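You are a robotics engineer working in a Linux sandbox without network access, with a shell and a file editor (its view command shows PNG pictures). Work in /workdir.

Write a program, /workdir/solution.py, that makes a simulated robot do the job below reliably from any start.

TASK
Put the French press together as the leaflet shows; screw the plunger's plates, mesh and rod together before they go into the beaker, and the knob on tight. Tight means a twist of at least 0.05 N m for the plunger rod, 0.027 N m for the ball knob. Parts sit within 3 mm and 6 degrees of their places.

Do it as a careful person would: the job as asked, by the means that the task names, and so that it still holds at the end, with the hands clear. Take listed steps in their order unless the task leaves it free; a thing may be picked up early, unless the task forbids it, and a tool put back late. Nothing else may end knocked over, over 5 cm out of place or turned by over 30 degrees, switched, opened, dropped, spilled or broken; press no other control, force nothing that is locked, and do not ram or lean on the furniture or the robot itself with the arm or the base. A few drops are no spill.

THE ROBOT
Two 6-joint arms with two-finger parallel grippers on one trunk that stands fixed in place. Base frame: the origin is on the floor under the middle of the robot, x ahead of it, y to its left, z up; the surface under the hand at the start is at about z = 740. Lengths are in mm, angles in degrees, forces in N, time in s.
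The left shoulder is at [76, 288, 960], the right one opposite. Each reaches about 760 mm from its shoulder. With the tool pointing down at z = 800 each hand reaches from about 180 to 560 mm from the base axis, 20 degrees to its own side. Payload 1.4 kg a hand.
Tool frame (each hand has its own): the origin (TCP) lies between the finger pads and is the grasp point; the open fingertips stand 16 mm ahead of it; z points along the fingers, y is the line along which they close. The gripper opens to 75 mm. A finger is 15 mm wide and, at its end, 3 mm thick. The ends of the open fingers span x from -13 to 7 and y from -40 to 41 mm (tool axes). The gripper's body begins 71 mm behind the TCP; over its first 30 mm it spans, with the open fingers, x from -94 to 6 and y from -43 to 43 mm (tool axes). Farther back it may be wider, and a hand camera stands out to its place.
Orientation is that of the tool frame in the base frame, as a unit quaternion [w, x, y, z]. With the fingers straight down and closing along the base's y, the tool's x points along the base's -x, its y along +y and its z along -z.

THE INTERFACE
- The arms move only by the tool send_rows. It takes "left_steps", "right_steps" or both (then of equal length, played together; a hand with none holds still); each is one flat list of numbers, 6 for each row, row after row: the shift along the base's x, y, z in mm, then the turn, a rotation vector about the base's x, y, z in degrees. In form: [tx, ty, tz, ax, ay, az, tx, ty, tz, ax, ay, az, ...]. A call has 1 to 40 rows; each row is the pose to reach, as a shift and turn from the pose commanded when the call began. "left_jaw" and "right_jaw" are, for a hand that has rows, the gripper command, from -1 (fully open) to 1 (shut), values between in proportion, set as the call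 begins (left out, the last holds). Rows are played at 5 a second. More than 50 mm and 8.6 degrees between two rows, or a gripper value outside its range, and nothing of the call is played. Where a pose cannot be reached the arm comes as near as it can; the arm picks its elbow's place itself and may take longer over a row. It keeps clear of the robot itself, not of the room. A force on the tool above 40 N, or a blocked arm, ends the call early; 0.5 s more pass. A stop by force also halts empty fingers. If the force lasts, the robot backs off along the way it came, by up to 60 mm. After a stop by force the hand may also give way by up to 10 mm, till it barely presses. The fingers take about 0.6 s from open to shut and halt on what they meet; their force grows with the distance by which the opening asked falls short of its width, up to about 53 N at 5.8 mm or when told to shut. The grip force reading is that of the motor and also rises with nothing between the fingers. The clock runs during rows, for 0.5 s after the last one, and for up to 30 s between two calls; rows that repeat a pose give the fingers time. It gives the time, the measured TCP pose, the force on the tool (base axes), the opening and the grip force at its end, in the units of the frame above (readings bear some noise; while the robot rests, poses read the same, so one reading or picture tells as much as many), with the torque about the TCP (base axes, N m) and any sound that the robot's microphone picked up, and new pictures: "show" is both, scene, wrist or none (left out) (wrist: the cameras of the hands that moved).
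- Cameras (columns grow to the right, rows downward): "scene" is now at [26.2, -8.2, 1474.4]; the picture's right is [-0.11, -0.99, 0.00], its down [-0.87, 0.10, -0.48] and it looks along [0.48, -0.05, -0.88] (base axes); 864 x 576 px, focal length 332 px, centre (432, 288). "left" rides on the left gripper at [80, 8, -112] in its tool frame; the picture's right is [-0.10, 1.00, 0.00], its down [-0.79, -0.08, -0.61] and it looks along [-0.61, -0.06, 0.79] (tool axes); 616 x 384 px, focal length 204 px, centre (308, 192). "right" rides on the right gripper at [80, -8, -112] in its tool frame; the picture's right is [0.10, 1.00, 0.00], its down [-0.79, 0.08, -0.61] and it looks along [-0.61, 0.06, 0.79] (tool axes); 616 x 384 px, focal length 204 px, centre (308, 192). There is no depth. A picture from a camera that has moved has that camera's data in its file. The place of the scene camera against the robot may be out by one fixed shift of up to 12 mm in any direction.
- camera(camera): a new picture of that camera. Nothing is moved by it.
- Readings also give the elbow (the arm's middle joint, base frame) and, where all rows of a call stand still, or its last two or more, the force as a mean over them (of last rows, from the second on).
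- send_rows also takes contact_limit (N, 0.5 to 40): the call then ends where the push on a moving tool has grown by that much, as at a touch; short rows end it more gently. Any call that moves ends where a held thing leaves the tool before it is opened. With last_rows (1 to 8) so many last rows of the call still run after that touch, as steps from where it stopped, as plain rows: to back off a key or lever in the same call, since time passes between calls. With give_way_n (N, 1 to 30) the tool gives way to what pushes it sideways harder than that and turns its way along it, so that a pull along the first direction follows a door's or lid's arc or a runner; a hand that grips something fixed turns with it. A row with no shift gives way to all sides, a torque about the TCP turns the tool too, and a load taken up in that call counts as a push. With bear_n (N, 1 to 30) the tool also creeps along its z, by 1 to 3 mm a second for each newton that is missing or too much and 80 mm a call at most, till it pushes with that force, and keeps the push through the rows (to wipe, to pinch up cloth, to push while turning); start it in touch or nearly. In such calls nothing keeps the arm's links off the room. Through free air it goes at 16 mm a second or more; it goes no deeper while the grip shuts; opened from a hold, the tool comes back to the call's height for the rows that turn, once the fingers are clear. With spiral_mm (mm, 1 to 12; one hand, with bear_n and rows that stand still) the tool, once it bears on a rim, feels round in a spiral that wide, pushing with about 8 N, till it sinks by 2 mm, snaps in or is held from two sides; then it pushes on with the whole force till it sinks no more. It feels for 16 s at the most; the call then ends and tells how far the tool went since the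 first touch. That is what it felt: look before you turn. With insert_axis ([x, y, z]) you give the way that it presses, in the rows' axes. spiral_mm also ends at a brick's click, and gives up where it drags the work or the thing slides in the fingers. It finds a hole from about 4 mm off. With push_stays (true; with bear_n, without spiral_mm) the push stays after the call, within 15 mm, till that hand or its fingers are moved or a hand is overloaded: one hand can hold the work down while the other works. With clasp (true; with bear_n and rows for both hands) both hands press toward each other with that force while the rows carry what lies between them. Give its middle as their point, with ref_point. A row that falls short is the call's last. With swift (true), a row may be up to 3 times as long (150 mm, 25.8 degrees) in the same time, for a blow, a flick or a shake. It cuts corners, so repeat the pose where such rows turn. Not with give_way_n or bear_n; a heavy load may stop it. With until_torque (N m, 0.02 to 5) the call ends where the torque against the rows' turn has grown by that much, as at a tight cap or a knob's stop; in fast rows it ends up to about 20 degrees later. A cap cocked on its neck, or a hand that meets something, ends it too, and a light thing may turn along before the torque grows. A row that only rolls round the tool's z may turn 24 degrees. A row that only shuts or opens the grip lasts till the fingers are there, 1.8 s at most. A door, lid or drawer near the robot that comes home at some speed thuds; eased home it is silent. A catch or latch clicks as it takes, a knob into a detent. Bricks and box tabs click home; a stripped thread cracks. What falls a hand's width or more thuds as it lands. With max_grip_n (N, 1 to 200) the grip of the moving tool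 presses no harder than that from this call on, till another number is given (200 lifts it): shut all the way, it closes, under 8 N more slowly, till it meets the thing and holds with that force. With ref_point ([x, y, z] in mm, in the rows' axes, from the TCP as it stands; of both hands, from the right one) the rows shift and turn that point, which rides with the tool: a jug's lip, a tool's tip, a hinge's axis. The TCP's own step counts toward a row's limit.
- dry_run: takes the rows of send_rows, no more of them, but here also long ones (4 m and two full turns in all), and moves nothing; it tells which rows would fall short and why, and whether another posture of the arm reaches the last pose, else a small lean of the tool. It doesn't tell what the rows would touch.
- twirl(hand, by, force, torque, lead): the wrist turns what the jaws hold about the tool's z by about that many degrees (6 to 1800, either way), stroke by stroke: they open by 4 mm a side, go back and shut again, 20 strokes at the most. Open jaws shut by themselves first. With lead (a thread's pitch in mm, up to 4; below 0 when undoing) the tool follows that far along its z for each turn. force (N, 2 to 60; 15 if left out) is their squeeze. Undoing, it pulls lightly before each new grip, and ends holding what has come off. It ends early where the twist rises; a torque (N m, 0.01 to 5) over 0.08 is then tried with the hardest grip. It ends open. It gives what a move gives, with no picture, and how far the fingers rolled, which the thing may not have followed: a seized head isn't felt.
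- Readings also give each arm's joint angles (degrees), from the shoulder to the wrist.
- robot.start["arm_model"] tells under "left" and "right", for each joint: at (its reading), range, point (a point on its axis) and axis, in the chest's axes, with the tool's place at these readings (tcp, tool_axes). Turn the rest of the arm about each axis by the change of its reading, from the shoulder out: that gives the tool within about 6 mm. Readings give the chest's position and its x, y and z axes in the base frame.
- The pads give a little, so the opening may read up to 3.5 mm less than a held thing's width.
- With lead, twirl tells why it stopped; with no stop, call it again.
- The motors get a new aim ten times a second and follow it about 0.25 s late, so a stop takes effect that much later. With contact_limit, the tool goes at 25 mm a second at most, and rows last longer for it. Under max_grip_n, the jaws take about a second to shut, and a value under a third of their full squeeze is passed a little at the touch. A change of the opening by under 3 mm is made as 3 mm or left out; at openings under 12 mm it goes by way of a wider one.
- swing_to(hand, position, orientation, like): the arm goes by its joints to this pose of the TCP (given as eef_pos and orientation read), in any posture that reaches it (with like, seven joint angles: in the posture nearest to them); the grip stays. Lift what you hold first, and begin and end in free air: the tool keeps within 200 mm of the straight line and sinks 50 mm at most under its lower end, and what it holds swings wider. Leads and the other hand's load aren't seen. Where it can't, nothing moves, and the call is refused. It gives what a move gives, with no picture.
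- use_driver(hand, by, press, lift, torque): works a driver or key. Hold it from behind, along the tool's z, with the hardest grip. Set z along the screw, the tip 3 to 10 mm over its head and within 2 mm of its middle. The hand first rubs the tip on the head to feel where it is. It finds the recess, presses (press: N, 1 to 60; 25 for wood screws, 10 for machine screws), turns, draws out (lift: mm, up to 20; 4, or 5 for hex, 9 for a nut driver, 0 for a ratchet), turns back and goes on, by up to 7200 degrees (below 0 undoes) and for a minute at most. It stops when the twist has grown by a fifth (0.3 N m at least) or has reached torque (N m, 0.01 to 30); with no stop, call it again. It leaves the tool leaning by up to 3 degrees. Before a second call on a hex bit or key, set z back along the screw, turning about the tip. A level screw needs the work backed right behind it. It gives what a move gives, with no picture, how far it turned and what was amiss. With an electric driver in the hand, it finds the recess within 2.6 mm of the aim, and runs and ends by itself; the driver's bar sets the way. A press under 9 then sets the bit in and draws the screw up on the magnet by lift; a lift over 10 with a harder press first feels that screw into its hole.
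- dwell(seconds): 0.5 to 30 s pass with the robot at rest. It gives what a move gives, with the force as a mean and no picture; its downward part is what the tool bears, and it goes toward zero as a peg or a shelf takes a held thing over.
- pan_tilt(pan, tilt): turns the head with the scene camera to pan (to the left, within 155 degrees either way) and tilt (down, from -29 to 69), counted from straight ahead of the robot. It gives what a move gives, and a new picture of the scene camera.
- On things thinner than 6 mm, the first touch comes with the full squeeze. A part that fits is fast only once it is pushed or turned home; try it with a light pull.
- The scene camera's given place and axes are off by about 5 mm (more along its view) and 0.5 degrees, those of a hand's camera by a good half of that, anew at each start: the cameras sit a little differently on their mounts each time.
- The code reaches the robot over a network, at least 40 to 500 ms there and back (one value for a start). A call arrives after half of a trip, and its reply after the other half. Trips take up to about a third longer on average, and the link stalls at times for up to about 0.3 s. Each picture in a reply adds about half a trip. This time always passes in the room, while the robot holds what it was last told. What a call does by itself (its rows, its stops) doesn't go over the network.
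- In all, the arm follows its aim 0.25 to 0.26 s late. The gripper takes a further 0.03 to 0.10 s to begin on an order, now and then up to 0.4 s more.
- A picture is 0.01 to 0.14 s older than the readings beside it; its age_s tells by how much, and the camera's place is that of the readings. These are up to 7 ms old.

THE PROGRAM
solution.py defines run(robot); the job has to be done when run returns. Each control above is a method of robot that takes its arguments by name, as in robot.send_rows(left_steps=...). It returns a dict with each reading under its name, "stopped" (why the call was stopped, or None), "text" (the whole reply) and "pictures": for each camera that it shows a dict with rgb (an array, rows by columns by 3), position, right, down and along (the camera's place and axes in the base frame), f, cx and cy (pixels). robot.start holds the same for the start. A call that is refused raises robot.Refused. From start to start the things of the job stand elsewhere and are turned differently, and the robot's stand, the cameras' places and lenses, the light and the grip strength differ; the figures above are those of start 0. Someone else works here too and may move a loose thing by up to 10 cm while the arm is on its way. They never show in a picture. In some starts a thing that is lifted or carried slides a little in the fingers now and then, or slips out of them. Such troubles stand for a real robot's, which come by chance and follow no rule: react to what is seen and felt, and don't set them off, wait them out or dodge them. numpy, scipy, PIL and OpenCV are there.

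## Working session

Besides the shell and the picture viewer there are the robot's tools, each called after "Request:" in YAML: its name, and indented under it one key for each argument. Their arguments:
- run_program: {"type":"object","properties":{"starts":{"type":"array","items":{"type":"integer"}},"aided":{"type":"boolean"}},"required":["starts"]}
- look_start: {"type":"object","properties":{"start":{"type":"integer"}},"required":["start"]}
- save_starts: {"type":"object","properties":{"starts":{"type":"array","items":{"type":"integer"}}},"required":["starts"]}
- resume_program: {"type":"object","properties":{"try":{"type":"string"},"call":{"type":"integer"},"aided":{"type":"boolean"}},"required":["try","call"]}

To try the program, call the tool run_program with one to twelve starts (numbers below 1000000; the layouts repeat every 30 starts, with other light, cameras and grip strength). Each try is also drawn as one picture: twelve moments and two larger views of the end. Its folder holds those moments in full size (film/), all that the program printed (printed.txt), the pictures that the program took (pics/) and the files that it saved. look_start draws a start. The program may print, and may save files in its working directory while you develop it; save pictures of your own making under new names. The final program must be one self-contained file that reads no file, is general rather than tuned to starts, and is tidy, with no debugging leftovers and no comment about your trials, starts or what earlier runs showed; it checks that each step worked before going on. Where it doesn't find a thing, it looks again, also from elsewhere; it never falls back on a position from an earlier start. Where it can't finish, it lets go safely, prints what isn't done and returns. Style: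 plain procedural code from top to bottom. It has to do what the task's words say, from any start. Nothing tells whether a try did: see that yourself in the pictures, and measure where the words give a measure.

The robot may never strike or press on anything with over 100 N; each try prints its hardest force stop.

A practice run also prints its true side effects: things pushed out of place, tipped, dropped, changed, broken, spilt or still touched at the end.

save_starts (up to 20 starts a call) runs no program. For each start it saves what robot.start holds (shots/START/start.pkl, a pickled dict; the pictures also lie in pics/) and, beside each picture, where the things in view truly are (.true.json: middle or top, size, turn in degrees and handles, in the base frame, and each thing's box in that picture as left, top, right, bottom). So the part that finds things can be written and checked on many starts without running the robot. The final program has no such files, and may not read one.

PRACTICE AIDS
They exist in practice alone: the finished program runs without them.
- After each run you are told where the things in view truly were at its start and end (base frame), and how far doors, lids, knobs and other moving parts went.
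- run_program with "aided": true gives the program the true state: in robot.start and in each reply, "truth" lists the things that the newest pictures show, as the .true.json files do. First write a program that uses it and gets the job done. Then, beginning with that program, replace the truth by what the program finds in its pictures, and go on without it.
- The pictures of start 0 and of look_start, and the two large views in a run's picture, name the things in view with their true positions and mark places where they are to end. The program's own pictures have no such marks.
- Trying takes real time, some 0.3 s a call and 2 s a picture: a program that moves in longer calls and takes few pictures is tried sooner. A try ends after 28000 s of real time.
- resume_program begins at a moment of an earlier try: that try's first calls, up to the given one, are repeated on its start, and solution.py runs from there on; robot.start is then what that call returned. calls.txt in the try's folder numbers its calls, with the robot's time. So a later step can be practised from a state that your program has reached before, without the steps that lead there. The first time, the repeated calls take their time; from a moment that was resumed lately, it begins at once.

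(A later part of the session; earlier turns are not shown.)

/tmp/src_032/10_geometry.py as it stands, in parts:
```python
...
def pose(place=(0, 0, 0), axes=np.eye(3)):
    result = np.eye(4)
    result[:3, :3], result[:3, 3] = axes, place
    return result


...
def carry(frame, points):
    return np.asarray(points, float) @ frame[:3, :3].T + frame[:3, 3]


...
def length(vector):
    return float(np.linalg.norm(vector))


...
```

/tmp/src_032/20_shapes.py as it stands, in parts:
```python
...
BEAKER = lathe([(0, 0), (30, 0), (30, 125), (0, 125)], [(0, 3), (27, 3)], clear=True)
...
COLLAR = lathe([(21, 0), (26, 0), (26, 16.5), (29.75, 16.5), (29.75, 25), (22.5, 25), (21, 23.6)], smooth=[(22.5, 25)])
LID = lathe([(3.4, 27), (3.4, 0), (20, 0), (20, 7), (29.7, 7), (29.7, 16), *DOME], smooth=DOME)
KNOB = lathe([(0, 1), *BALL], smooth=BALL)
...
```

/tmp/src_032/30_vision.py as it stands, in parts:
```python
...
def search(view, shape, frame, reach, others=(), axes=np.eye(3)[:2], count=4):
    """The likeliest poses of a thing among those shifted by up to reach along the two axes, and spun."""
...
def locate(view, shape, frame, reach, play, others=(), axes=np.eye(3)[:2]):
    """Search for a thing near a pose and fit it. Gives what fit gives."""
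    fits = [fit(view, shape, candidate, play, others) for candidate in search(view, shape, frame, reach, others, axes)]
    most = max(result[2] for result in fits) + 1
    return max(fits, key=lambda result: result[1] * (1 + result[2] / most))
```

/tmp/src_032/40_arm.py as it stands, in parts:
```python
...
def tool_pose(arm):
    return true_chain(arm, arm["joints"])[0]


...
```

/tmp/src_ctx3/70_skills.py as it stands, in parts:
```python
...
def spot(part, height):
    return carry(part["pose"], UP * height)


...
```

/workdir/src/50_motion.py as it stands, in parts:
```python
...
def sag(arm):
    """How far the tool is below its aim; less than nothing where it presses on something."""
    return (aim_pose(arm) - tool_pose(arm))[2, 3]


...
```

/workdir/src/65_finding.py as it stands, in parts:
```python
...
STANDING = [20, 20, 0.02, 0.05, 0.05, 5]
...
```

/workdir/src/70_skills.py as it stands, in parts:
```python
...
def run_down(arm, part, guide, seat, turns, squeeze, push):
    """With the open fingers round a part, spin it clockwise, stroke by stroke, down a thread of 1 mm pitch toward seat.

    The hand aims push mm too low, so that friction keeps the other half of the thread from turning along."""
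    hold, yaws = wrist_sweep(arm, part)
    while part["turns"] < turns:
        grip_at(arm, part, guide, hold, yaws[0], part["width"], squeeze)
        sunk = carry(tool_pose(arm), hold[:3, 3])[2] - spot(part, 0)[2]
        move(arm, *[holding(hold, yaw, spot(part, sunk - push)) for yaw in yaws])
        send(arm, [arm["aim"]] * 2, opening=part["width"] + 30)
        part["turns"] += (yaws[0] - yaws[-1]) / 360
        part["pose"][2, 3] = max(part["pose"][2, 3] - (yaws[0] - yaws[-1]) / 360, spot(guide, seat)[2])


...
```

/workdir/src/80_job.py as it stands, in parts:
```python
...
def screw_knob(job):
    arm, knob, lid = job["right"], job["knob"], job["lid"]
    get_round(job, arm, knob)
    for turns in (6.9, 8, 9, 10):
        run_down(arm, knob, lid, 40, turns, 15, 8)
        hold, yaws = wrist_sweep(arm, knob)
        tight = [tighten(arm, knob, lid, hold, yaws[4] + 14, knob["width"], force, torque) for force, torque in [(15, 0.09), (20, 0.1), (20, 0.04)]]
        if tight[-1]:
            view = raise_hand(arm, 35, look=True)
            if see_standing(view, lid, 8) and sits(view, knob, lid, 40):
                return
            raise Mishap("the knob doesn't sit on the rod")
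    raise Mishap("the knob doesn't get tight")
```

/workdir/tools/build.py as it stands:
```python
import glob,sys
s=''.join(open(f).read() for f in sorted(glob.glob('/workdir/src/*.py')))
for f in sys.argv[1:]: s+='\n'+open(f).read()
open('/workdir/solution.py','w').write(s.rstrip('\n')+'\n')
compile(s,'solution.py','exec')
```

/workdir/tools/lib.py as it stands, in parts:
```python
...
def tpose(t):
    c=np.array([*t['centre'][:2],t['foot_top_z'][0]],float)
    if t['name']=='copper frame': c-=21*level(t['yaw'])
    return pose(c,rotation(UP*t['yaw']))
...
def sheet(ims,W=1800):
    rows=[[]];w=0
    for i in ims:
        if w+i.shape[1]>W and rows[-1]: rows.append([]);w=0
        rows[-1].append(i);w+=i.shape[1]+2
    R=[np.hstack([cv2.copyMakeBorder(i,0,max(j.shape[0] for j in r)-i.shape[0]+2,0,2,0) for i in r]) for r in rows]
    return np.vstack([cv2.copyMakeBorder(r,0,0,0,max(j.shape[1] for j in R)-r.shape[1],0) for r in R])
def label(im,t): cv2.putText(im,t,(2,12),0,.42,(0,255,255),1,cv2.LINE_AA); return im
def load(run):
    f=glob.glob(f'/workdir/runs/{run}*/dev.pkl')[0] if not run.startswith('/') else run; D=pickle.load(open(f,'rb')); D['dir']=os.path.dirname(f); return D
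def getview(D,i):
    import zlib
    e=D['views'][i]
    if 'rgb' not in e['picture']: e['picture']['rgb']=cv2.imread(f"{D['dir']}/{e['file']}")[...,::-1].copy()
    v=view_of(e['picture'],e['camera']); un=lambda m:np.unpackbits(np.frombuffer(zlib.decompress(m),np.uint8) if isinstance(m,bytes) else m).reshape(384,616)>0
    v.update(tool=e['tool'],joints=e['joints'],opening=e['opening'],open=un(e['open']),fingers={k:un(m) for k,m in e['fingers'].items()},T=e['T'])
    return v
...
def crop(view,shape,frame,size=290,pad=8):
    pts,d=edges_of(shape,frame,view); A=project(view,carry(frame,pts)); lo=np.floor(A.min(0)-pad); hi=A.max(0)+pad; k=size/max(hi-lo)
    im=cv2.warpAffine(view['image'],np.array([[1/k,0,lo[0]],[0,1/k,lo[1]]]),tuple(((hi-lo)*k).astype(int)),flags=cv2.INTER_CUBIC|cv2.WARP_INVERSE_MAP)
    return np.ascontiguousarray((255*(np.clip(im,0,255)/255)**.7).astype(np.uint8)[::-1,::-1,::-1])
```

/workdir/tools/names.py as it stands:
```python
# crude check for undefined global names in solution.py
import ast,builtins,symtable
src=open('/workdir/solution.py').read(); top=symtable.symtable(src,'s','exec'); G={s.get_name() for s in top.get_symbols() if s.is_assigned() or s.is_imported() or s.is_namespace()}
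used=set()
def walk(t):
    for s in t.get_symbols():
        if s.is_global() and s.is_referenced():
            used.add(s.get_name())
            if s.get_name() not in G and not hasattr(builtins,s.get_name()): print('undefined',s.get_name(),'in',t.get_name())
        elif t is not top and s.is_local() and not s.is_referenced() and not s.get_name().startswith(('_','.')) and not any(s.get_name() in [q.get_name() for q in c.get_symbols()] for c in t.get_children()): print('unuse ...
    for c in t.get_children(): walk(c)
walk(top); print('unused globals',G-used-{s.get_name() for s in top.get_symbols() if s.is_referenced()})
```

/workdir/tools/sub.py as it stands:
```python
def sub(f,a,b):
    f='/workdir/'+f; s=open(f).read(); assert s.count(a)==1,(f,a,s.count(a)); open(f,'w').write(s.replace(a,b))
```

```bash
cd /workdir && cat > /tmp/edit4.py <<'EOF'
exec(open('tools/sub.py').read())
sub('src/70_skills.py',"sunk = carry(tool_pose(arm), hold[:3, 3])[2] - spot(part, 0)[2]\n","sunk = carry(tool_pose(arm), hold[:3, 3])[2] - spot(part, 0)[2] + min(sag(arm), 0)\n")
sub('src/80_job.py',"run_down(arm, knob, lid, 40, turns, 15, 8)","run_down(arm, knob, lid, 40, turns, 15, 5)")
EOF
python3 /tmp/edit4.py; grep -n "take spring" -A100 runs/034_start109/log.txt | grep "feel_down\|thread_on" | head; grep -h "tighten rod" runs/034_start115/log.txt | cut -c1-120; grep -h "grip_at rod" runs/034_start115/log.txt | cut -c1-120
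```

```text
127-[244 424] feel_down mesh 19.61 
134-[258 436] feel_down mesh 18.68 
143-[270 446] feel_down mesh 20.47 
154-[289 461] feel_down mesh 20.69 
163-[306 476] feel_down mesh 20.19 
172-[325 492] feel_down mesh 11.1 
173-[325 492] thread_on mesh 8.9 
198-[370 544] feel_down spring plate 17.78 
207-[392 564] feel_down spring plate 17.68 
216-[413 582] feel_down spring plate 11.83 
[286 642] tighten rod spring plate False r-b 3 k-r -124 | 361 225 762 t0 y34 | 367 -238 744 t0 y-90
[294 661] tighten rod spring plate True r-b -3 k-r -102 | 358 229 762 t0 y12 | 367 -238 744 t0 y-90
[303 681] tighten rod spring plate True r-b -5 k-r -84 | 356 233 762 t0 y-6 | 367 -238 744 t0 y-90
[327 746] tighten rod spring plate True r-b -6 k-r -45 | 353 222 762 t0 y-45 | 367 -238 744 t0 y-90
[334 756] tighten rod spring plate True r-b -8 k-r -43 | 350 219 762 t0 y-47 | 367 -238 744 t0 y-90
[341 767] tighten rod spring plate True r-b -8 k-r -43 | 345 215 762 t0 y-47 | 367 -238 744 t0 y-90
[208 377] grip_at rod spring plate  r-b 16 k-r -16 | 356 239 768 t0 y-74 | 367 -238 744 t0 y-90
[214 398] grip_at rod spring plate  r-b -178 k-r -177 | 355 237 767 t0 y87 | 367 -238 744 t0 y-90
[222 421] grip_at rod spring plate  r-b -12 k-r 22 | 357 236 767 t0 y-112 | 367 -238 744 t0 y-90
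[228 441] grip_at rod spring plate  r-b 154 k-r -139 | 357 235 766 t0 y49 | 367 -238 744 t0 y-90
[234 462] grip_at rod spring plate  r-b -40 k-r 60 | 358 234 766 t0 y-150 | 367 -238 744 t0 y-90
[240 482] grip_at rod spring plate  r-b 127 k-r -100 | 359 232 765 t0 y10 | 367 -238 744 t0 y-90
[244 500] grip_at rod spring plate  r-b -68 k-r 98 | 359 231 765 t0 y172 | 367 -238 744 t0 y-90
[250 521] grip_at rod spring plate  r-b 103 k-r -62 | 362 229 764 t0 y-28 | 367 -238 744 t0 y-90
[254 539] grip_at rod spring plate  r-b -90 k-r 137 | 361 227 764 t0 y133 | 367 -238 744 t0 y-90
[259 559] grip_at rod spring plate  r-b 75 k-r -24 | 361 227 763 t0 y-66 | 367 -238 744 t0 y-90
[267 581] grip_at rod spring plate  r-b -119 k-r 175 | 363 226 763 t0 y95 | 367 -238 744 t0 y-90
[273 602] grip_at rod spring plate  r-b 46 k-r 14 | 363 225 762 t0 y-104 | 367 -238 744 t0 y-90
[281 627] grip_at rod spring plate  r-b 19 k-r -148 | 363 223 762 t0 y58 | 367 -238 744 t0 y-90
[289 646] grip_at rod spring plate  r-b 4 k-r -125 | 362 225 762 t0 y35 | 367 -238 744 t0 y-90
[298 667] grip_at rod spring plate  r-b -3 k-r -102 | 358 229 762 t0 y12 | 367 -238 744 t0 y-90
[308 691] grip_at rod spring plate  r-b -5 k-r -84 | 356 233 762 t0 y-6 | 367 -238 744 t0 y-90
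[313 711] grip_at rod spring plate  r-b -4 k-r 115 | 357 231 762 t0 y155 | 367 -238 744 t0 y-90
[324 740] grip_at rod spring plate  r-b -5 k-r -45 | 357 226 762 t0 y-45 | 367 -238 744 t0 y-90
[331 751] grip_at rod spring plate  r-b -6 k-r -45 | 353 222 762 t0 y-45 | 367 -238 744 t0 y-90
[338 762] grip_at rod spring plate  r-b -8 k-r -43 | 350 219 762 t0 y-47 | 367 -238 744 t0 y-90
```

```bash
cd /workdir && python3 tools/build.py tools/hooks.py; python3 tools/names.py | grep -v unused
```

```text
undefined STATE in restore
undefined STATE_CALL in restore
```

Request:
run_program:
  starts: [112,119,120,121,122,123,124,125,126,127,128,131]
  aided: true

```text
start 112: the program ran to its end; ended at 1520 s after 665 calls; force stops 0; side effects: none; picture: runs/036_start112/film.png
truly, at the start (base frame, mm): copper frame middle [384.0, -141.0, 789.0], turned 159.0 degrees; glass beaker middle [426.0, -401.0, 806.0], turned -83.0 degrees; bottom plate middle [355.0, 190.0, 759.0], turned -90.0 degrees; mesh disc middle [445.0, 190.0, 757.0], turned -90.0 degrees; spring plate middle [445.0, 100.0, 759.0], turned -90.0 degrees; strainer collar middle [414.0, -305.0, 756.0], turned -83.0 degrees; copper lid middle [330.0, -412.0, 757.0], turned -83.0 degrees; plunger rod middle [355.0, 100.0, 821.0], turned -90.0 degrees; ball knob middle [319.0, -317.0, 757.0], turned -83.0 degrees; teal tray middle [372.0, -359.0, 747.0], turned -83.0 degrees; blue tray middle [400.0, 145.0, 752.0], turned -90.0 degrees
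truly, at the end (base frame, mm): copper frame middle [285.0, -22.0, 789.0], turned -177.0 degrees; glass beaker middle [305.0, -20.0, 812.0], turned -25.0 degrees; mesh disc middle [305.0, -21.0, 765.0], turned -66.0 degrees; spring plate middle [304.0, -21.0, 769.0], turned -101.0 degrees; strainer collar middle [305.0, -20.0, 871.0], turned -39.0 degrees; copper lid middle [304.0, -20.0, 890.0], turned -16.0 degrees; plunger rod middle [305.0, -21.0, 849.0], turned -143.0 degrees; ball knob middle [305.0, -21.0, 930.0], turned -121.0 degrees; teal tray middle [372.0, -359.0, 747.0], turned -83.0 degrees; red napkin middle [361.0, -676.0, 756.0], its own corners [[326.0, -649.0, 741.0], [373.0, -597.0, 752.0], [459.0, -645.0, 766.0], [299.0, -772.0, 741.0]], 32% lying open; blue tray middle [400.0, 146.0, 752.0], turned -90.0 degrees
The French press is together.

start 119: the program ran to its end; ended at 1661 s after 856 calls; force stops 0; side effects: none; picture: runs/036_start119/film.png
truly, at the start (base frame, mm): copper frame middle [544.0, 9.0, 789.0], turned 85.0 degrees; glass beaker middle [562.0, -241.0, 806.0], turned -83.0 degrees; bottom plate middle [455.0, 340.0, 759.0], turned -90.0 degrees; mesh disc middle [545.0, 340.0, 757.0], turned -90.0 degrees; spring plate middle [545.0, 250.0, 759.0], turned -90.0 degrees; strainer collar middle [550.0, -146.0, 756.0], turned -83.0 degrees; copper lid middle [467.0, -253.0, 757.0], turned -83.0 degrees; ball knob middle [455.0, -158.0, 757.0], turned -83.0 degrees; red napkin middle [461.0, -526.0, 756.0], its own corners [[426.0, -499.0, 741.0], [473.0, -447.0, 752.0], [559.0, -494.0, 766.0], [399.0, -621.0, 741.0]], 32% lying open; blue tray middle [500.0, 295.0, 752.0], turned -90.0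 degrees; teal tray middle [509.0, -200.0, 747.0], turned -83.0 degrees
truly, at the end (base frame, mm): copper frame middle [344.0, -16.0, 789.0], turned 102.0 degrees; glass beaker middle [348.0, -36.0, 812.0], turned -52.0 degrees; mesh disc middle [347.0, -37.0, 765.0], turned -36.0 degrees; spring plate middle [347.0, -37.0, 769.0], turned -53.0 degrees; strainer collar middle [347.0, -36.0, 871.0], turned -44.0 degrees; copper lid middle [347.0, -37.0, 890.0], turned 1.0 degrees; plunger rod middle [347.0, -37.0, 849.0], turned -112.0 degrees; ball knob middle [347.0, -37.0, 930.0], turned -153.0 degrees; red napkin middle [461.0, -526.0, 756.0], its own corners [[426.0, -499.0, 741.0], [473.0, -447.0, 752.0], [559.0, -494.0, 766.0], [399.0, -621.0, 741.0]], 32% lying open; blue tray middle [499.0, 295.0, 752.0], turned -90.0 degrees; teal tray middle [509.0, -200.0, 747.0], turned -83.0 degrees
the beaker is not to be seen
the beaker is not to be seen
The French press is together.

start 120: the program ran to its end; ended at 1468 s after 658 calls; force stops 0; side effects: none; picture: runs/036_start120/film.png
truly, at the start (base frame, mm): copper frame middle [453.0, -30.0, 789.0], turned 11.0 degrees; glass beaker middle [469.0, -290.0, 806.0], turned -84.0 degrees; bottom plate middle [331.0, 288.0, 759.0], turned -91.0 degrees; mesh disc middle [420.0, 286.0, 757.0], turned -91.0 degrees; spring plate middle [418.0, 196.0, 759.0], turned -91.0 degrees; strainer collar middle [459.0, -195.0, 756.0], turned -84.0 degrees; copper lid middle [374.0, -300.0, 757.0], turned -84.0 degrees; plunger rod middle [328.0, 198.0, 821.0], turned -91.0 degrees; ball knob middle [363.0, -205.0, 757.0], turned -84.0 degrees; red napkin middle [361.0, -576.0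, 756.0], its own corners [[326.0, -549.0, 741.0], [373.0, -497.0, 752.0], [459.0, -545.0, 766.0], [299.0, -672.0, 741.0]], 32% lying open; blue tray middle [374.0, 242.0, 752.0], turned -91.0 degrees; teal tray middle [416.0, -247.0, 747.0], turned -84.0 degrees
truly, at the end (base frame, mm): copper frame middle [317.0, -13.0, 789.0], turned 23.0 degrees; glass beaker middle [297.0, -22.0, 812.0], turned -43.0 degrees; mesh disc middle [296.0, -23.0, 765.0], turned -117.0 degrees; spring plate middle [296.0, -22.0, 769.0], turned -61.0 degrees; strainer collar middle [297.0, -21.0, 871.0], turned -39.0 degrees; copper lid middle [296.0, -21.0, 890.0], turned -23.0 degrees; plunger rod middle [296.0, -22.0, 849.0], turned -110.0 degrees; ball knob middle [296.0, -22.0, 930.0], turned -142.0 degrees; red napkin middle [361.0, -576.0, 756.0], its own corners [[326.0, -549.0, 741.0], [373.0, -497.0, 752.0], [459.0, -545.0, 766.0], [299.0, -672.0, 741.0]], 32% lying open; blue tray middle [373.0, 243.0, 752.0], turned -91.0 degrees; teal tray middle [416.0, -247.0, 747.0], turned -84.0 degrees
The French press is together.

start 121: the program ran to its end; ended at 1413 s after 652 calls; force stops 0; side effects: none; picture: runs/036_start121/film.png
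truly, at the start (base frame, mm): copper frame middle [441.0, -111.0, 789.0], turned -139.0 degrees; glass beaker middle [427.0, -406.0, 806.0], turned -99.0 degrees; bottom plate middle [355.0, 190.0, 759.0], turned -90.0 degrees; mesh disc middle [445.0, 190.0, 757.0], turned -90.0 degrees; spring plate middle [445.0, 100.0, 759.0], turned -90.0 degrees; strainer collar middle [443.0, -311.0, 756.0], turned -99.0 degrees; copper lid middle [333.0, -391.0, 757.0], turned -99.0 degrees; plunger rod middle [355.0, 100.0, 821.0], turned -90.0 degrees; ball knob middle [348.0, -296.0, 757.0], turned -99.0 degrees; teal tray middle [388.0, -351.0, 747.0], turned -99.0 degrees; blue tray middle [400.0, 145.0, 752.0], turned -90.0 degrees; leaflet middle [688.0, -106.0, 873.0], turned -104.0 degrees
truly, at the end (base frame, mm): copper frame middle [292.0, -38.0, 789.0], turned -119.0 degrees; glass beaker middle [301.0, -20.0, 812.0], turned -39.0 degrees; bottom plate middle [301.0, -21.0, 769.0], turned -83.0 degrees; mesh disc middle [300.0, -21.0, 765.0], turned -25.0 degrees; spring plate middle [301.0, -21.0, 769.0], turned -46.0 degrees; strainer collar middle [300.0, -20.0, 871.0], turned -46.0 degrees; copper lid middle [300.0, -21.0, 890.0], turned -3.0 degrees; plunger rod middle [301.0, -21.0, 849.0], turned -93.0 degrees; ball knob middle [301.0, -21.0, 930.0], turned -143.0 degrees; teal tray middle [388.0, -351.0, 747.0], turned -99.0 degrees; red napkin middle [361.0, -676.0, 756.0], its own corners [[326.0, -649.0, 741.0], [373.0, -597.0, 752.0], [459.0, -645.0, 766.0], [299.0, -772.0, 741.0]], 32% lying open; blue tray middle [399.0, 146.0, 752.0], turned -90.0 degrees
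The French press is together.

start 122: the program ran to its end; ended at 1304 s after 696 calls; force stops 0; side effects: none; picture: runs/036_start122/film.png
truly, at the start (base frame, mm): copper frame middle [546.0, -38.0, 789.0], turned 54.0 degrees; glass beaker middle [495.0, -337.0, 806.0], turned -83.0 degrees; bottom plate middle [455.0, 240.0, 759.0], turned -90.0 degrees; mesh disc middle [545.0, 240.0, 757.0], turned -90.0 degrees; spring plate middle [545.0, 150.0, 759.0], turned -90.0 degrees; strainer collar middle [483.0, -242.0, 756.0], turned -83.0 degrees; copper lid middle [399.0, -349.0, 757.0], turned -83.0 degrees; plunger rod middle [455.0, 150.0, 821.0], turned -90.0 degrees; ball knob middle [388.0, -253.0, 757.0], turned -83.0 degrees; red napkin middle [461.0, -626.0, 756.0], its own corners [[426.0, -599.0, 741.0], [473.0, -547.0, 752.0], [559.0, -594.0, 766.0], [399.0, -721.0, 741.0]], 32% lying open; teal tray middle [441.0, -295.0, 747.0], turned -83.0 degrees; blue tray middle [500.0, 195.0, 752.0], turned -90.0 degrees
truly, at the end (base frame, mm): copper frame middle [347.0, -13.0, 789.0], turned 84.0 degrees; glass beaker middle [345.0, -34.0, 812.0], turned -40.0 degrees; bottom plate middle [345.0, -35.0, 769.0], turned -98.0 degrees; mesh disc middle [344.0, -35.0, 765.0], turned -85.0 degrees; spring plate middle [345.0, -35.0, 769.0], turned -31.0 degrees; strainer collar middle [345.0, -35.0, 871.0], turned -52.0 degrees; copper lid middle [346.0, -35.0, 890.0], turned -37.0 degrees; plunger rod middle [345.0, -35.0, 849.0], turned -107.0 degrees; ball knob middle [345.0, -35.0, 930.0], turned -144.0 degrees; red napkin middle [461.0, -626.0, 756.0], its own corners [[426.0, -599.0, 741.0], [473.0, -547.0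, 752.0], [559.0, -594.0, 766.0], [399.0, -721.0, 741.0]], 32% lying open; teal tray middle [441.0, -295.0, 747.0], turned -83.0 degrees; blue tray middle [500.0, 195.0, 752.0], turned -90.0 degrees
The French press is together.

start 123: the program ran to its end; ended at 1356 s after 624 calls; force stops 0; side effects: none; picture: runs/036_start123/film.png
truly, at the start (base frame, mm): copper frame middle [407.0, -32.0, 789.0], turned 70.0 degrees; glass beaker middle [486.0, -291.0, 806.0], turned -93.0 degrees; bottom plate middle [355.0, 290.0, 759.0], turned -90.0 degrees; mesh disc middle [445.0, 290.0, 757.0], turned -90.0 degrees; spring plate middle [445.0, 200.0, 759.0], turned -90.0 degrees; strainer collar middle [492.0, -195.0, 756.0], turned -93.0 degrees; copper lid middle [390.0, -286.0, 757.0], turned -93.0 degrees; plunger rod middle [355.0, 200.0, 821.0], turned -90.0 degrees; ball knob middle [396.0, -190.0, 757.0], turned -93.0 degrees; blue tray middle [400.0, 245.0, 752.0], turned -90.0 degrees; red napkin middle [361.0, -576.0, 756.0], its own corners [[326.0, -549.0, 741.0], [373.0, -497.0, 752.0], [459.0, -545.0, 766.0], [299.0, -672.0, 741.0]], 32% lying open; teal tray middle [441.0, -241.0, 747.0], turned -93.0 degrees
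truly, at the end (base frame, mm): copper frame middle [305.0, -1.0, 789.0], turned 83.0 degrees; glass beaker middle [302.0, -23.0, 812.0], turned -52.0 degrees; bottom plate middle [301.0, -23.0, 769.0], turned -112.0 degrees; mesh disc middle [302.0, -24.0, 765.0], turned -125.0 degrees; spring plate middle [302.0, -24.0, 769.0], turned -70.0 degrees; strainer collar middle [302.0, -24.0, 871.0], turned -56.0 degrees; copper lid middle [301.0, -23.0, 890.0], turned -26.0 degrees; plunger rod middle [301.0, -23.0, 849.0], turned -118.0 degrees; ball knob middle [301.0, -23.0, 930.0], turned -153.0 degrees; red napkin middle [361.0, -576.0, 756.0], its own corners [[326.0, -549.0, 741.0], [373.0, -497.0, 752.0], [459.0, -545.0, 766.0], [299.0, -672.0, 741.0]], 32% lying open; blue tray middle [400.0, 245.0, 752.0], turned -90.0 degrees; teal tray middle [441.0, -241.0, 747.0], turned -93.0 degrees
The French press is together.

start 124: the program ran to its end; ended at 1305 s after 698 calls; force stops 0; side effects: none; picture: runs/036_start124/film.png
truly, at the start (base frame, mm): copper frame middle [570.0, 16.0, 789.0], turned -14.0 degrees; glass beaker middle [576.0, -262.0, 806.0], turned -98.0 degrees; bottom plate middle [432.0, 341.0, 759.0], turned -90.0 degrees; mesh disc middle [522.0, 342.0, 757.0], turned -90.0 degrees; spring plate middle [522.0, 252.0, 759.0], turned -90.0 degrees; strainer collar middle [590.0, -167.0, 756.0], turned -98.0 degrees; copper lid middle [481.0, -248.0, 757.0], turned -98.0 degrees; plunger rod middle [432.0, 251.0, 821.0], turned -90.0 degrees; ball knob middle [495.0, -153.0, 757.0], turned -98.0 degrees; red napkin middle [461.0, -526.0, 756.0], its own corners [[426.0, -499.0, 741.0], [473.0, -447.0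, 752.0], [559.0, -495.0, 766.0], [399.0, -622.0, 741.0]], 32% lying open; blue tray middle [477.0, 296.0, 752.0], turned -90.0 degrees; teal tray middle [536.0, -207.0, 747.0], turned -98.0 degrees
truly, at the end (base frame, mm): copper frame middle [349.0, -24.0, 789.0], turned -19.0 degrees; glass beaker middle [329.0, -17.0, 812.0], turned -63.0 degrees; bottom plate middle [328.0, -18.0, 769.0], turned -94.0 degrees; mesh disc middle [328.0, -18.0, 765.0], turned -105.0 degrees; spring plate middle [328.0, -19.0, 769.0], turned -49.0 degrees; strainer collar middle [328.0, -17.0, 871.0], turned -49.0 degrees; copper lid middle [328.0, -17.0, 890.0], turned -12.0 degrees; plunger rod middle [328.0, -18.0, 849.0], turned -102.0 degrees; ball knob middle [328.0, -18.0, 930.0], turned -162.0 degrees; red napkin middle [461.0, -526.0, 756.0], its own corners [[426.0, -499.0, 741.0], [473.0, -447.0, 752.0], [559.0, -495.0, 766.0], [399.0, -622.0, 741.0]], 32% lying open; blue tray middle [477.0, 297.0, 752.0], turned -90.0 degrees; teal tray middle [536.0, -207.0, 747.0], turned -98.0 degrees
The French press is together.

start 125: the program ran to its end; ended at 1328 s after 635 calls; force stops 0; side effects: none; picture: runs/036_start125/film.png
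truly, at the start (base frame, mm): copper frame middle [497.0, -14.0, 789.0], turned 102.0 degrees; glass beaker middle [469.0, -374.0, 806.0], turned -126.0 degrees; bottom plate middle [405.0, 240.0, 759.0], turned -90.0 degrees; mesh disc middle [495.0, 240.0, 757.0], turned -90.0 degrees; spring plate middle [495.0, 150.0, 759.0], turned -90.0 degrees; strainer collar middle [525.0, -296.0, 756.0], turned -126.0 degrees; copper lid middle [391.0, -319.0, 757.0], turned -126.0 degrees; plunger rod middle [405.0, 150.0, 821.0], turned -90.0 degrees; ball knob middle [447.0, -241.0, 757.0], turned -126.0 degrees; teal tray middle [458.0, -308.0, 747.0], turned -126.0 degrees; blue tray middle [450.0, 195.0, 752.0], turned -90.0 degrees
truly, at the end (base frame, mm): copper frame middle [285.0, -12.0, 789.0], turned 123.0 degrees; glass beaker middle [295.0, -30.0, 812.0], turned -73.0 degrees; mesh disc middle [296.0, -31.0, 765.0], turned -105.0 degrees; spring plate middle [295.0, -32.0, 769.0], turned -35.0 degrees; strainer collar middle [294.0, -31.0, 871.0], turned -78.0 degrees; copper lid middle [294.0, -31.0, 890.0], turned -49.0 degrees; plunger rod middle [295.0, -32.0, 849.0], turned -98.0 degrees; ball knob middle [295.0, -32.0, 930.0], turned -179.0 degrees; red napkin middle [411.0, -626.0, 756.0], its own corners [[376.0, -599.0, 741.0], [423.0, -547.0, 752.0], [509.0, -594.0, 766.0], [349.0, -721.0, 741.0]], 32% lying open; teal tray middle [458.0, -308.0, 747.0], turned -126.0 degrees; blue tray middle [449.0, 195.0, 752.0], turned -90.0 degrees
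The French press is together.

start 126: the program ran to its end; ended at 1297 s after 636 calls; force stops 0; side effects: none; picture: runs/036_start126/film.png
truly, at the start (base frame, mm): copper frame middle [488.0, -72.0, 789.0], turned 160.0 degrees; glass beaker middle [497.0, -309.0, 806.0], turned -96.0 degrees; bottom plate middle [420.0, 292.0, 759.0], turned -91.0 degrees; mesh disc middle [510.0, 290.0, 757.0], turned -91.0 degrees; spring plate middle [508.0, 200.0, 759.0], turned -91.0 degrees; strainer collar middle [507.0, -213.0, 756.0], turned -96.0 degrees; copper lid middle [402.0, -299.0, 757.0], turned -96.0 degrees; plunger rod middle [418.0, 202.0, 821.0], turned -91.0 degrees; ball knob middle [411.0, -204.0, 757.0], turned -96.0 degrees; teal tray middle [454.0, -256.0, 747.0], turned -96.0 degrees; blue tray middle [464.0, 246.0, 752.0], turned -91.0 degrees
truly, at the end (base frame, mm): copper frame middle [282.0, -28.0, 789.0], turned -178.0 degrees; glass beaker middle [302.0, -27.0, 812.0], turned -52.0 degrees; mesh disc middle [302.0, -28.0, 765.0], turned -133.0 degrees; spring plate middle [302.0, -29.0, 769.0], turned -64.0 degrees; strainer collar middle [302.0, -28.0, 871.0], turned -84.0 degrees; copper lid middle [302.0, -29.0, 890.0], turned -54.0 degrees; plunger rod middle [303.0, -29.0, 849.0], turned -128.0 degrees; ball knob middle [303.0, -29.0, 930.0], turned -154.0 degrees; red napkin middle [411.0, -576.0, 756.0], its own corners [[376.0, -549.0, 741.0], [423.0, -497.0, 752.0], [509.0, -544.0, 766.0], [349.0, -671.0, 741.0]], 32% lying open; teal tray middle [454.0, -256.0, 747.0], turned -96.0 degrees; blue tray middle [464.0, 246.0, 752.0], turned -91.0 degrees
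The French press is together.

start 127: the program ran to its end; ended at 1308 s after 662 calls; force stops 0; side effects: none; picture: runs/036_start127/film.png
truly, at the start (base frame, mm): copper frame middle [477.0, -114.0, 789.0], turned 63.0 degrees; glass beaker middle [450.0, -407.0, 806.0], turned -102.0 degrees; bottom plate middle [405.0, 190.0, 759.0], turned -90.0 degrees; mesh disc middle [495.0, 190.0, 757.0], turned -90.0 degrees; spring plate middle [495.0, 100.0, 759.0], turned -90.0 degrees; strainer collar middle [471.0, -313.0, 756.0], turned -102.0 degrees; copper lid middle [356.0, -386.0, 757.0], turned -102.0 degrees; plunger rod middle [405.0, 100.0, 821.0], turned -90.0 degrees; ball knob middle [377.0, -292.0, 757.0], turned -102.0 degrees; teal tray middle [414.0, -350.0, 747.0], turned -102.0 degrees; blue tray middle [450.0, 145.0, 752.0], turned -90.0 degrees
truly, at the end (base frame, mm): copper frame middle [306.0, -1.0, 789.0], turned 93.0 degrees; glass beaker middle [306.0, -22.0, 812.0], turned -44.0 degrees; bottom plate middle [305.0, -22.0, 769.0], turned -106.0 degrees; mesh disc middle [305.0, -23.0, 765.0], turned -49.0 degrees; spring plate middle [305.0, -23.0, 769.0], turned -55.0 degrees; strainer collar middle [306.0, -21.0, 871.0], turned -60.0 degrees; copper lid middle [305.0, -22.0, 890.0], turned -42.0 degrees; plunger rod middle [305.0, -22.0, 849.0], turned -115.0 degrees; ball knob middle [305.0, -22.0, 930.0], turned -153.0 degrees; teal tray middle [414.0, -350.0, 747.0], turned -102.0 degrees; red napkin middle [411.0, -676.0, 756.0], its own corners [[376.0, -649.0, 741.0], [423.0, -597.0, 752.0], [509.0, -645.0, 766.0], [349.0, -772.0, 741.0]], 32% lying open; blue tray middle [450.0,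 145.0, 752.0], turned -90.0 degrees
The French press is together.

start 128: the program ran to its end; ended at 1479 s after 683 calls; force stops 0; side effects: none; picture: runs/036_start128/film.png
truly, at the start (base frame, mm): copper frame middle [512.0, -45.0, 789.0], turned -53.0 degrees; glass beaker middle [510.0, -365.0, 806.0], turned -112.0 degrees; bottom plate middle [459.0, 239.0, 759.0], turned -91.0 degrees; mesh disc middle [549.0, 237.0, 757.0], turned -91.0 degrees; spring plate middle [547.0, 147.0, 759.0], turned -91.0 degrees; strainer collar middle [546.0, -276.0, 756.0], turned -112.0 degrees; copper lid middle [421.0, -329.0, 757.0], turned -112.0 degrees; plunger rod middle [457.0, 149.0, 821.0], turned -91.0 degrees; ball knob middle [457.0, -240.0, 757.0], turned -112.0 degrees; red napkin middle [461.0, -626.0, 756.0], its own corners [[426.0, -599.0, 741.0], [473.0, -547.0, 752.0], [559.0, -595.0, 766.0], [399.0, -722.0, 741.0]], 32% lying open; teal tray middle [483.0, -303.0, 747.0], turned -112.0 degrees; blue tray middle [503.0, 193.0, 752.0], turned -91.0 degrees
truly, at the end (base frame, mm): copper frame middle [353.0, -40.0, 789.0], turned -46.0 degrees; glass beaker middle [337.0, -24.0, 812.0], turned -62.0 degrees; bottom plate middle [338.0, -25.0, 769.0], turned -102.0 degrees; mesh disc middle [337.0, -26.0, 765.0], turned -103.0 degrees; spring plate middle [337.0, -25.0, 769.0], turned -35.0 degrees; strainer collar middle [337.0, -24.0, 871.0], turned -68.0 degrees; copper lid middle [337.0, -25.0, 890.0], turned -65.0 degrees; plunger rod middle [338.0, -25.0, 849.0], turned -110.0 degrees; ball knob middle [338.0, -25.0, 930.0], turned -169.0 degrees; red napkin middle [461.0, -626.0, 756.0], its own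 corners [[426.0, -599.0, 741.0], [473.0, -547.0, 752.0], [559.0, -595.0, 766.0], [399.0, -722.0, 741.0]], 32% lying open; teal tray middle [483.0, -303.0, 747.0], turned -112.0 degrees; blue tray middle [503.0, 193.0, 752.0], turned -91.0 degrees
The French press is together.

start 131: the program ran to its end; ended at 1494 s after 815 calls; force stops 0; side effects: none; picture: runs/036_start131/film.png
truly, at the start (base frame, mm): copper frame middle [606.0, -9.0, 789.0], turned -118.0 degrees; glass beaker middle [598.0, -303.0, 806.0], turned -90.0 degrees; bottom plate middle [492.0, 288.0, 759.0], turned -88.0 degrees; mesh disc middle [582.0, 291.0, 757.0], turned -88.0 degrees; spring plate middle [585.0, 201.0, 759.0], turned -88.0 degrees; strainer collar middle [598.0, -207.0, 756.0], turned -90.0 degrees; copper lid middle [502.0, -303.0, 757.0], turned -90.0 degrees; plunger rod middle [495.0, 198.0, 821.0], turned -88.0 degrees; ball knob middle [502.0, -207.0, 757.0], turned -90.0 degrees; blue tray middle [538.0, 245.0, 752.0], turned -88.0 degrees; red napkin middle [511.0, -576.0, 756.0], its own corners [[476.0, -549.0, 741.0], [523.0, -497.0, 752.0], [609.0, -545.0, 766.0], [449.0, -672.0, 741.0]], 32% lying open; teal tray middle [550.0, -255.0, 747.0], turned -90.0 degrees
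truly, at the end (base frame, mm): copper frame middle [360.0, -25.0, 789.0], turned -148.0 degrees; glass beaker middle [378.0, -15.0, 812.0], turned -54.0 degrees; bottom plate middle [378.0, -16.0, 769.0], turned -108.0 degrees; mesh disc middle [378.0, -15.0, 765.0], turned -35.0 degrees; spring plate middle [377.0, -16.0, 769.0], turned -60.0 degrees; strainer collar middle [377.0, -15.0, 871.0], turned -62.0 degrees; copper lid middle [377.0, -16.0, 890.0], turned -50.0 degrees; plunger rod middle [378.0, -16.0, 849.0], turned -117.0 degrees; ball knob middle [378.0, -16.0, 930.0], turned -163.0 degrees; red napkin middle [511.0, -576.0, 756.0], its own corners [[476.0, -549.0, 741.0], [523.0, -497.0, 752.0], [609.0, -545.0, 766.0], [449.0, -672.0, 741.0]], 32% lying open; blue tray middle [538.0, 245.0, 752.0], turned -88.0 degrees; teal tray middle [550.0, -255.0, 747.0], turned -90.0 degrees
The French press is together.
```

```bash
cd /workdir; tools/T 036; grep -n "find\|!!!\|cal \|RECOVER" runs/036_start119/log.txt | cut -c1-170 | head -50
```

```text
112: S-mes mes:2 rod:3 | R 15>0>-6>-7 kno:3 | K 36>22r14>22r5>22r4
119: !survey !survey spr:2 rod:3 | R 16>5r9>-1r9>-2r4 S-rod S-rod rod:3 kno:3 | K -28>-40r12>-40r4>-41r4
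120: rod:4 | R 9>-1r15>-6r9>-8r14 kno:3 | K -18>-32r12>-33r4>-32r4
121: rod:3 | R 1>-5r12>-8r4>-11r6 kno:3 | K -37>-50r13>-49r4>-50r4
122: S-mes rod:3 | R 14>-2r13>-6r5>-8r4 rod:3 kno:3 | K -19>-37r14>-37r4>-37r4
123: rod:3 | R 15>0r14>-2r5>-5r6 kno:3 | K -22>-35r11>-35r4>-35r3
124: S-bea S-mes spr:2 rod:3 | R 0>-2r4>-6r6>-8r4 kno:3 | K -49>-60r9>-61r4>-60r3
125: rod:3 | R 5>-4r8>-7r4>-8r5 kno:3 | K -69>-81r12>-82r4>-81r4
126: rod:3 | R 16>3r10>-6>-7r9 kno:3 | K -11>-26r12>-26r5>-26r4
127: rod:3 | R 16>-1r14>-5r8>-9r5 kno:3 | K -22>-37r14>-37r4>-38r4
128: spr:3 rod:3 | R 15>-1r13>-5r5>-8r5 kno:3 | K -43>-58r13>-58r4>-59r4
131: S-mes spr:7 rod:3 | R 15>0r11>-5r6>-8r4 kno:3 | K -30>-46r15>-46r7>-46r4
3:[8 21] cal left [-0.7 -0.6 -0.3 -1.3 -2.   0.3] [-2.8 -0.9  5.3] 5
4:[8 21] find bottom plate True [1, 3, 5, 7] [455.6 340.8 744. ] | 455 340 744 t0 y-90
5:[8 21] find spring plate True [1, 3, 5, 7] [544.7 251.  756. ] | 545 250 756 t0 y-90
6:[8 21] find rod True [1, 3, 5, 7] [456.9 251.3 744. ] | 455 250 744 t0 y-90
7:[8 21] find mesh True [1, 3, 5, 7] [544.9 341.1 756. ] | 545 340 756 t0 y-90
10:[14 68] cal right [ 0.5 -0.8  0.1  1.1  2.7  1.8] [-3.4 -0.8  4.5] 5
11:[14 68] find lid True [11, 13, 15, 17] [ 465.1 -253.4  744. ] | 467 -253 744 t0 y-83
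12:[14 68] find collar True [11, 13, 15, 17] [ 549.4 -146.4  744. ] | 550 -146 744 t0 y-83
13:[14 68] find knob True [11, 13, 15, 17] [ 454.1 -156.3  744. ] | 455 -158 744 t0 y-83
14:[14 68] find beaker False [11, 13, 15, 17]  | 562 -241 744 t0 y-83
15:[16 87] find beaker False [20, 21]  | 562 -241 744 t0 y-83
16:[17 90] find beaker False [20, 21, 22]  | 562 -241 744 t0 y-83
17:[18 95] find beaker False [20, 21, 22, 23]  | 562 -241 744 t0 y-83
18:[19 100] find beaker False [20, 21, 22, 23, 24]  | 562 -241 744 t0 y-83
19:[20 114] find beaker False [20, 21, 22, 23, 24, 25]  | 562 -241 744 t0 y-83
20:[20 114] !!! survey Mishap('the beaker is not to be seen') 
21:[25 134] RECOVER False 
24:[33 150] cal left [-0.5 -0.6 -0.4 -1.2 -2.   0.3] [-2.8 -0.9  5.3] 5
25:[33 150] find bottom plate True [27, 29, 31, 33] [454.3 342.1 744. ] | 455 340 744 t0 y-90
26:[33 150] find spring plate True [27, 29, 31, 33] [544. 250. 756.] | 545 250 756 t0 y-90
27:[33 150] find rod True [27, 29, 31, 33] [454.7 250.3 744. ] | 455 250 744 t0 y-90
28:[33 150] find mesh True [27, 29, 31, 33] [544.4 340.1 756. ] | 545 340 756 t0 y-90
31:[39 184] cal right [ 0.5 -0.8 -0.1  1.3  2.7  1.9] [-3.6 -0.8  4.8] 5
32:[39 184] find lid True [37, 39, 41, 43] [ 465.3 -253.2  744. ] | 467 -253 744 t0 y-83
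33:[39 184] find collar True [37, 39, 41, 43] [ 549.6 -146.2  744. ] | 550 -146 744 t0 y-83
34:[39 184] find knob True [37, 39, 41, 43] [ 454.3 -156.2  744. ] | 455 -158 744 t0 y-83
35:[39 184] find beaker False [37, 39, 41, 43]  | 562 -241 744 t0 y-83
36:[41 200] find beaker False [46, 47]  | 562 -241 744 t0 y-83
37:[42 203] find beaker False [46, 47, 48]  | 562 -241 744 t0 y-83
38:[43 206] find beaker False [46, 47, 48, 49]  | 562 -241 744 t0 y-83
39:[44 211] find beaker False [46, 47, 48, 49, 50]  | 562 -241 744 t0 y-83
40:[45 224] find beaker False [46, 47, 48, 49, 50, 51]  | 562 -241 744 t0 y-83
41:[45 224] !!! survey Mishap('the beaker is not to be seen') 
42:[50 244] RECOVER False 
45:[58 262] cal left [-0.6 -0.6 -0.6 -1.  -2.   0.3] [-2.9 -0.9  5.3] 5
46:[58 262] find bottom plate True [53, 55, 57, 59] [454.  342.5 744. ] | 455 340 744 t0 y-90
47:[58 262] find spring plate True [53, 55, 57, 59] [543.7 250.3 756. ] | 545 250 756 t0 y-90
48:[58 262] find rod True [53, 55, 57, 59] [454.4 250.5 744. ] | 455 250 744 t0 y-90
49:[58 262] find mesh True [53, 55, 57, 59] [544.1 340.1 756. ] | 545 340 756 t0 y-90
52:[64 300] cal right [ 0.6 -0.9  0.   1.3  2.7  1.8] [-3.6 -0.9  4.9] 5
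53:[64 300] find lid True [63, 65, 67, 69] [ 465.9 -253.4  744. ] | 467 -253 744 t0 y-83
54:[64 300] find collar True [63, 65, 67, 69] [ 549.8 -145.5  744. ] | 550 -146 744 t0 y-83
55:[64 300] find knob True [63, 65, 67, 69] [ 454.2 -156.3  744. ] | 455 -158 744 t0 y-83
56:[64 300] find beaker True [63, 65, 67, 69] [ 562.5 -241.3  744. ] | 562 -241 744 t0 y-83
57:[66 315] find frame True [72, 73] [544.2 -12.6 740. ] | 542 -12 740 t0 y85
```

```bash
cd /workdir && cat > /tmp/b119.py <<'EOF'
exec(open('/workdir/tools/lib.py').read())
D=load('036_start119'); ims=[]
for i in [11,13,15,17,20,21,22,23,24,25]:
    v=getview(D,i); t=tpose(D['T']['glass beaker']); t[:3,3]=[562,-241,744]
    oth=[(COLLAR,pose([550,-146,744])),(LID,pose([466,-253,744])),(KNOB,pose([455,-157,744]))]
    f,m,n=locate(v,BEAKER,t,4,STANDING,oth)
    c=search(v,BEAKER,pose([509,-200,744]),100,count=16)
    print(i,round(m,2),n,f[:3,3],[int(length((x-t)[:2,3])) for x in c], round(v['grain'],2))
    if i in (11,13,20,22): ims.append(label(crop(v,BEAKER,f,330,20),str(i)))
cv2.imwrite('/workdir/view/a.png',sheet(ims))
EOF
python3 /tmp/b119.py; cat /tmp/findtest.py
```

```text
11 0.34 166 [ 564.35 -241.86  744.  ] [90, 1, 94, 86, 5, 3, 96, 91, 3, 92, 4, 102, 6, 89, 87, 99] 1.66
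13 0.37 147 [ 561.87 -241.51  744.  ] [94, 125, 94, 0, 123, 122, 96, 128, 90, 105, 100, 101, 92, 101, 137, 119] 1.59
15 0.34 162 [ 564.22 -243.03  744.  ] [3, 1, 94, 93, 3, 4, 6, 5, 92, 96, 94, 98, 96, 4, 90, 91] 1.64
17 0.34 239 [ 560.12 -242.21  744.  ] [2, 98, 3, 93, 102, 97, 95, 3, 95, 103, 103, 96, 99, 91, 4, 100] 1.6
20 0.35 126 [ 562.48 -241.64  744.  ] [94, 100, 91, 105, 98, 105, 98, 101, 0, 103, 98, 90, 105, 86, 96, 89] 1.6
21 0.33 183 [ 561.93 -244.18  744.  ] [4, 93, 91, 2, 3, 96, 94, 94, 98, 8, 95, 96, 6, 91, 91, 91] 1.65
22 0.33 149 [ 564.44 -241.26  744.  ] [91, 3, 93, 88, 88, 88, 84, 1, 3, 7, 95, 97, 83, 90, 108, 103] 1.64
23 0.32 201 [ 560.69 -241.28  744.  ] [99, 95, 97, 98, 93, 94, 102, 97, 0, 96, 104, 98, 90, 104, 96, 94] 1.62
24 0.29 183 [ 561.69 -240.72  744.  ] [0, 96, 98, 3, 4, 94, 3, 93, 98, 99, 96, 101, 96, 95, 92, 92] 1.6
25 0.38 171 [ 562.71 -241.58  744.  ] [124, 0, 93, 128, 122, 96, 94, 99, 4, 90, 103, 103, 3, 101, 124, 89] 1.72
exec(open('/workdir/tools/lib.py').read())
import time; SC=[]
for run in sorted(glob.glob('/workdir/runs/027*'))[int(sys.argv[1])::2]:
    try: D=load(os.path.basename(run))
    except Exception: continue
    class R: pass
    parts=[new_part("bottom plate", PLATE, 0.55, 5, 10, 50, 30), new_part("spring plate", SPRING, 0.46, 3, 6, 52, 30, perch=12), new_part("rod", ROD_IN_SOCKET, 0.42, 125, 0, 6, 200), new_part("mesh", MESH, 0.5, 1, 6.5, 51.5, 30, perch=12)]
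    T=D['views'][5]['T']; job=dict(parts=parts,trays=[tpose(T['teal tray']),tpose(T['blue tray'])])
    views=[getview(D,i) for i in (1,3,5,7)]; out=[]; t0=time.time()
    for p,n in zip(parts,['bottom plate','spring plate','plunger rod','mesh disc']):
        SC.clear(); ok=find(job,p,views,job['trays'][1][:3,3],100); out.append((np.round((p['pose']-tpose(T[n]))[:3,3]).astype(int).tolist()) if ok else None)
    print(os.path.basename(run),out,round(time.time()-t0))
```

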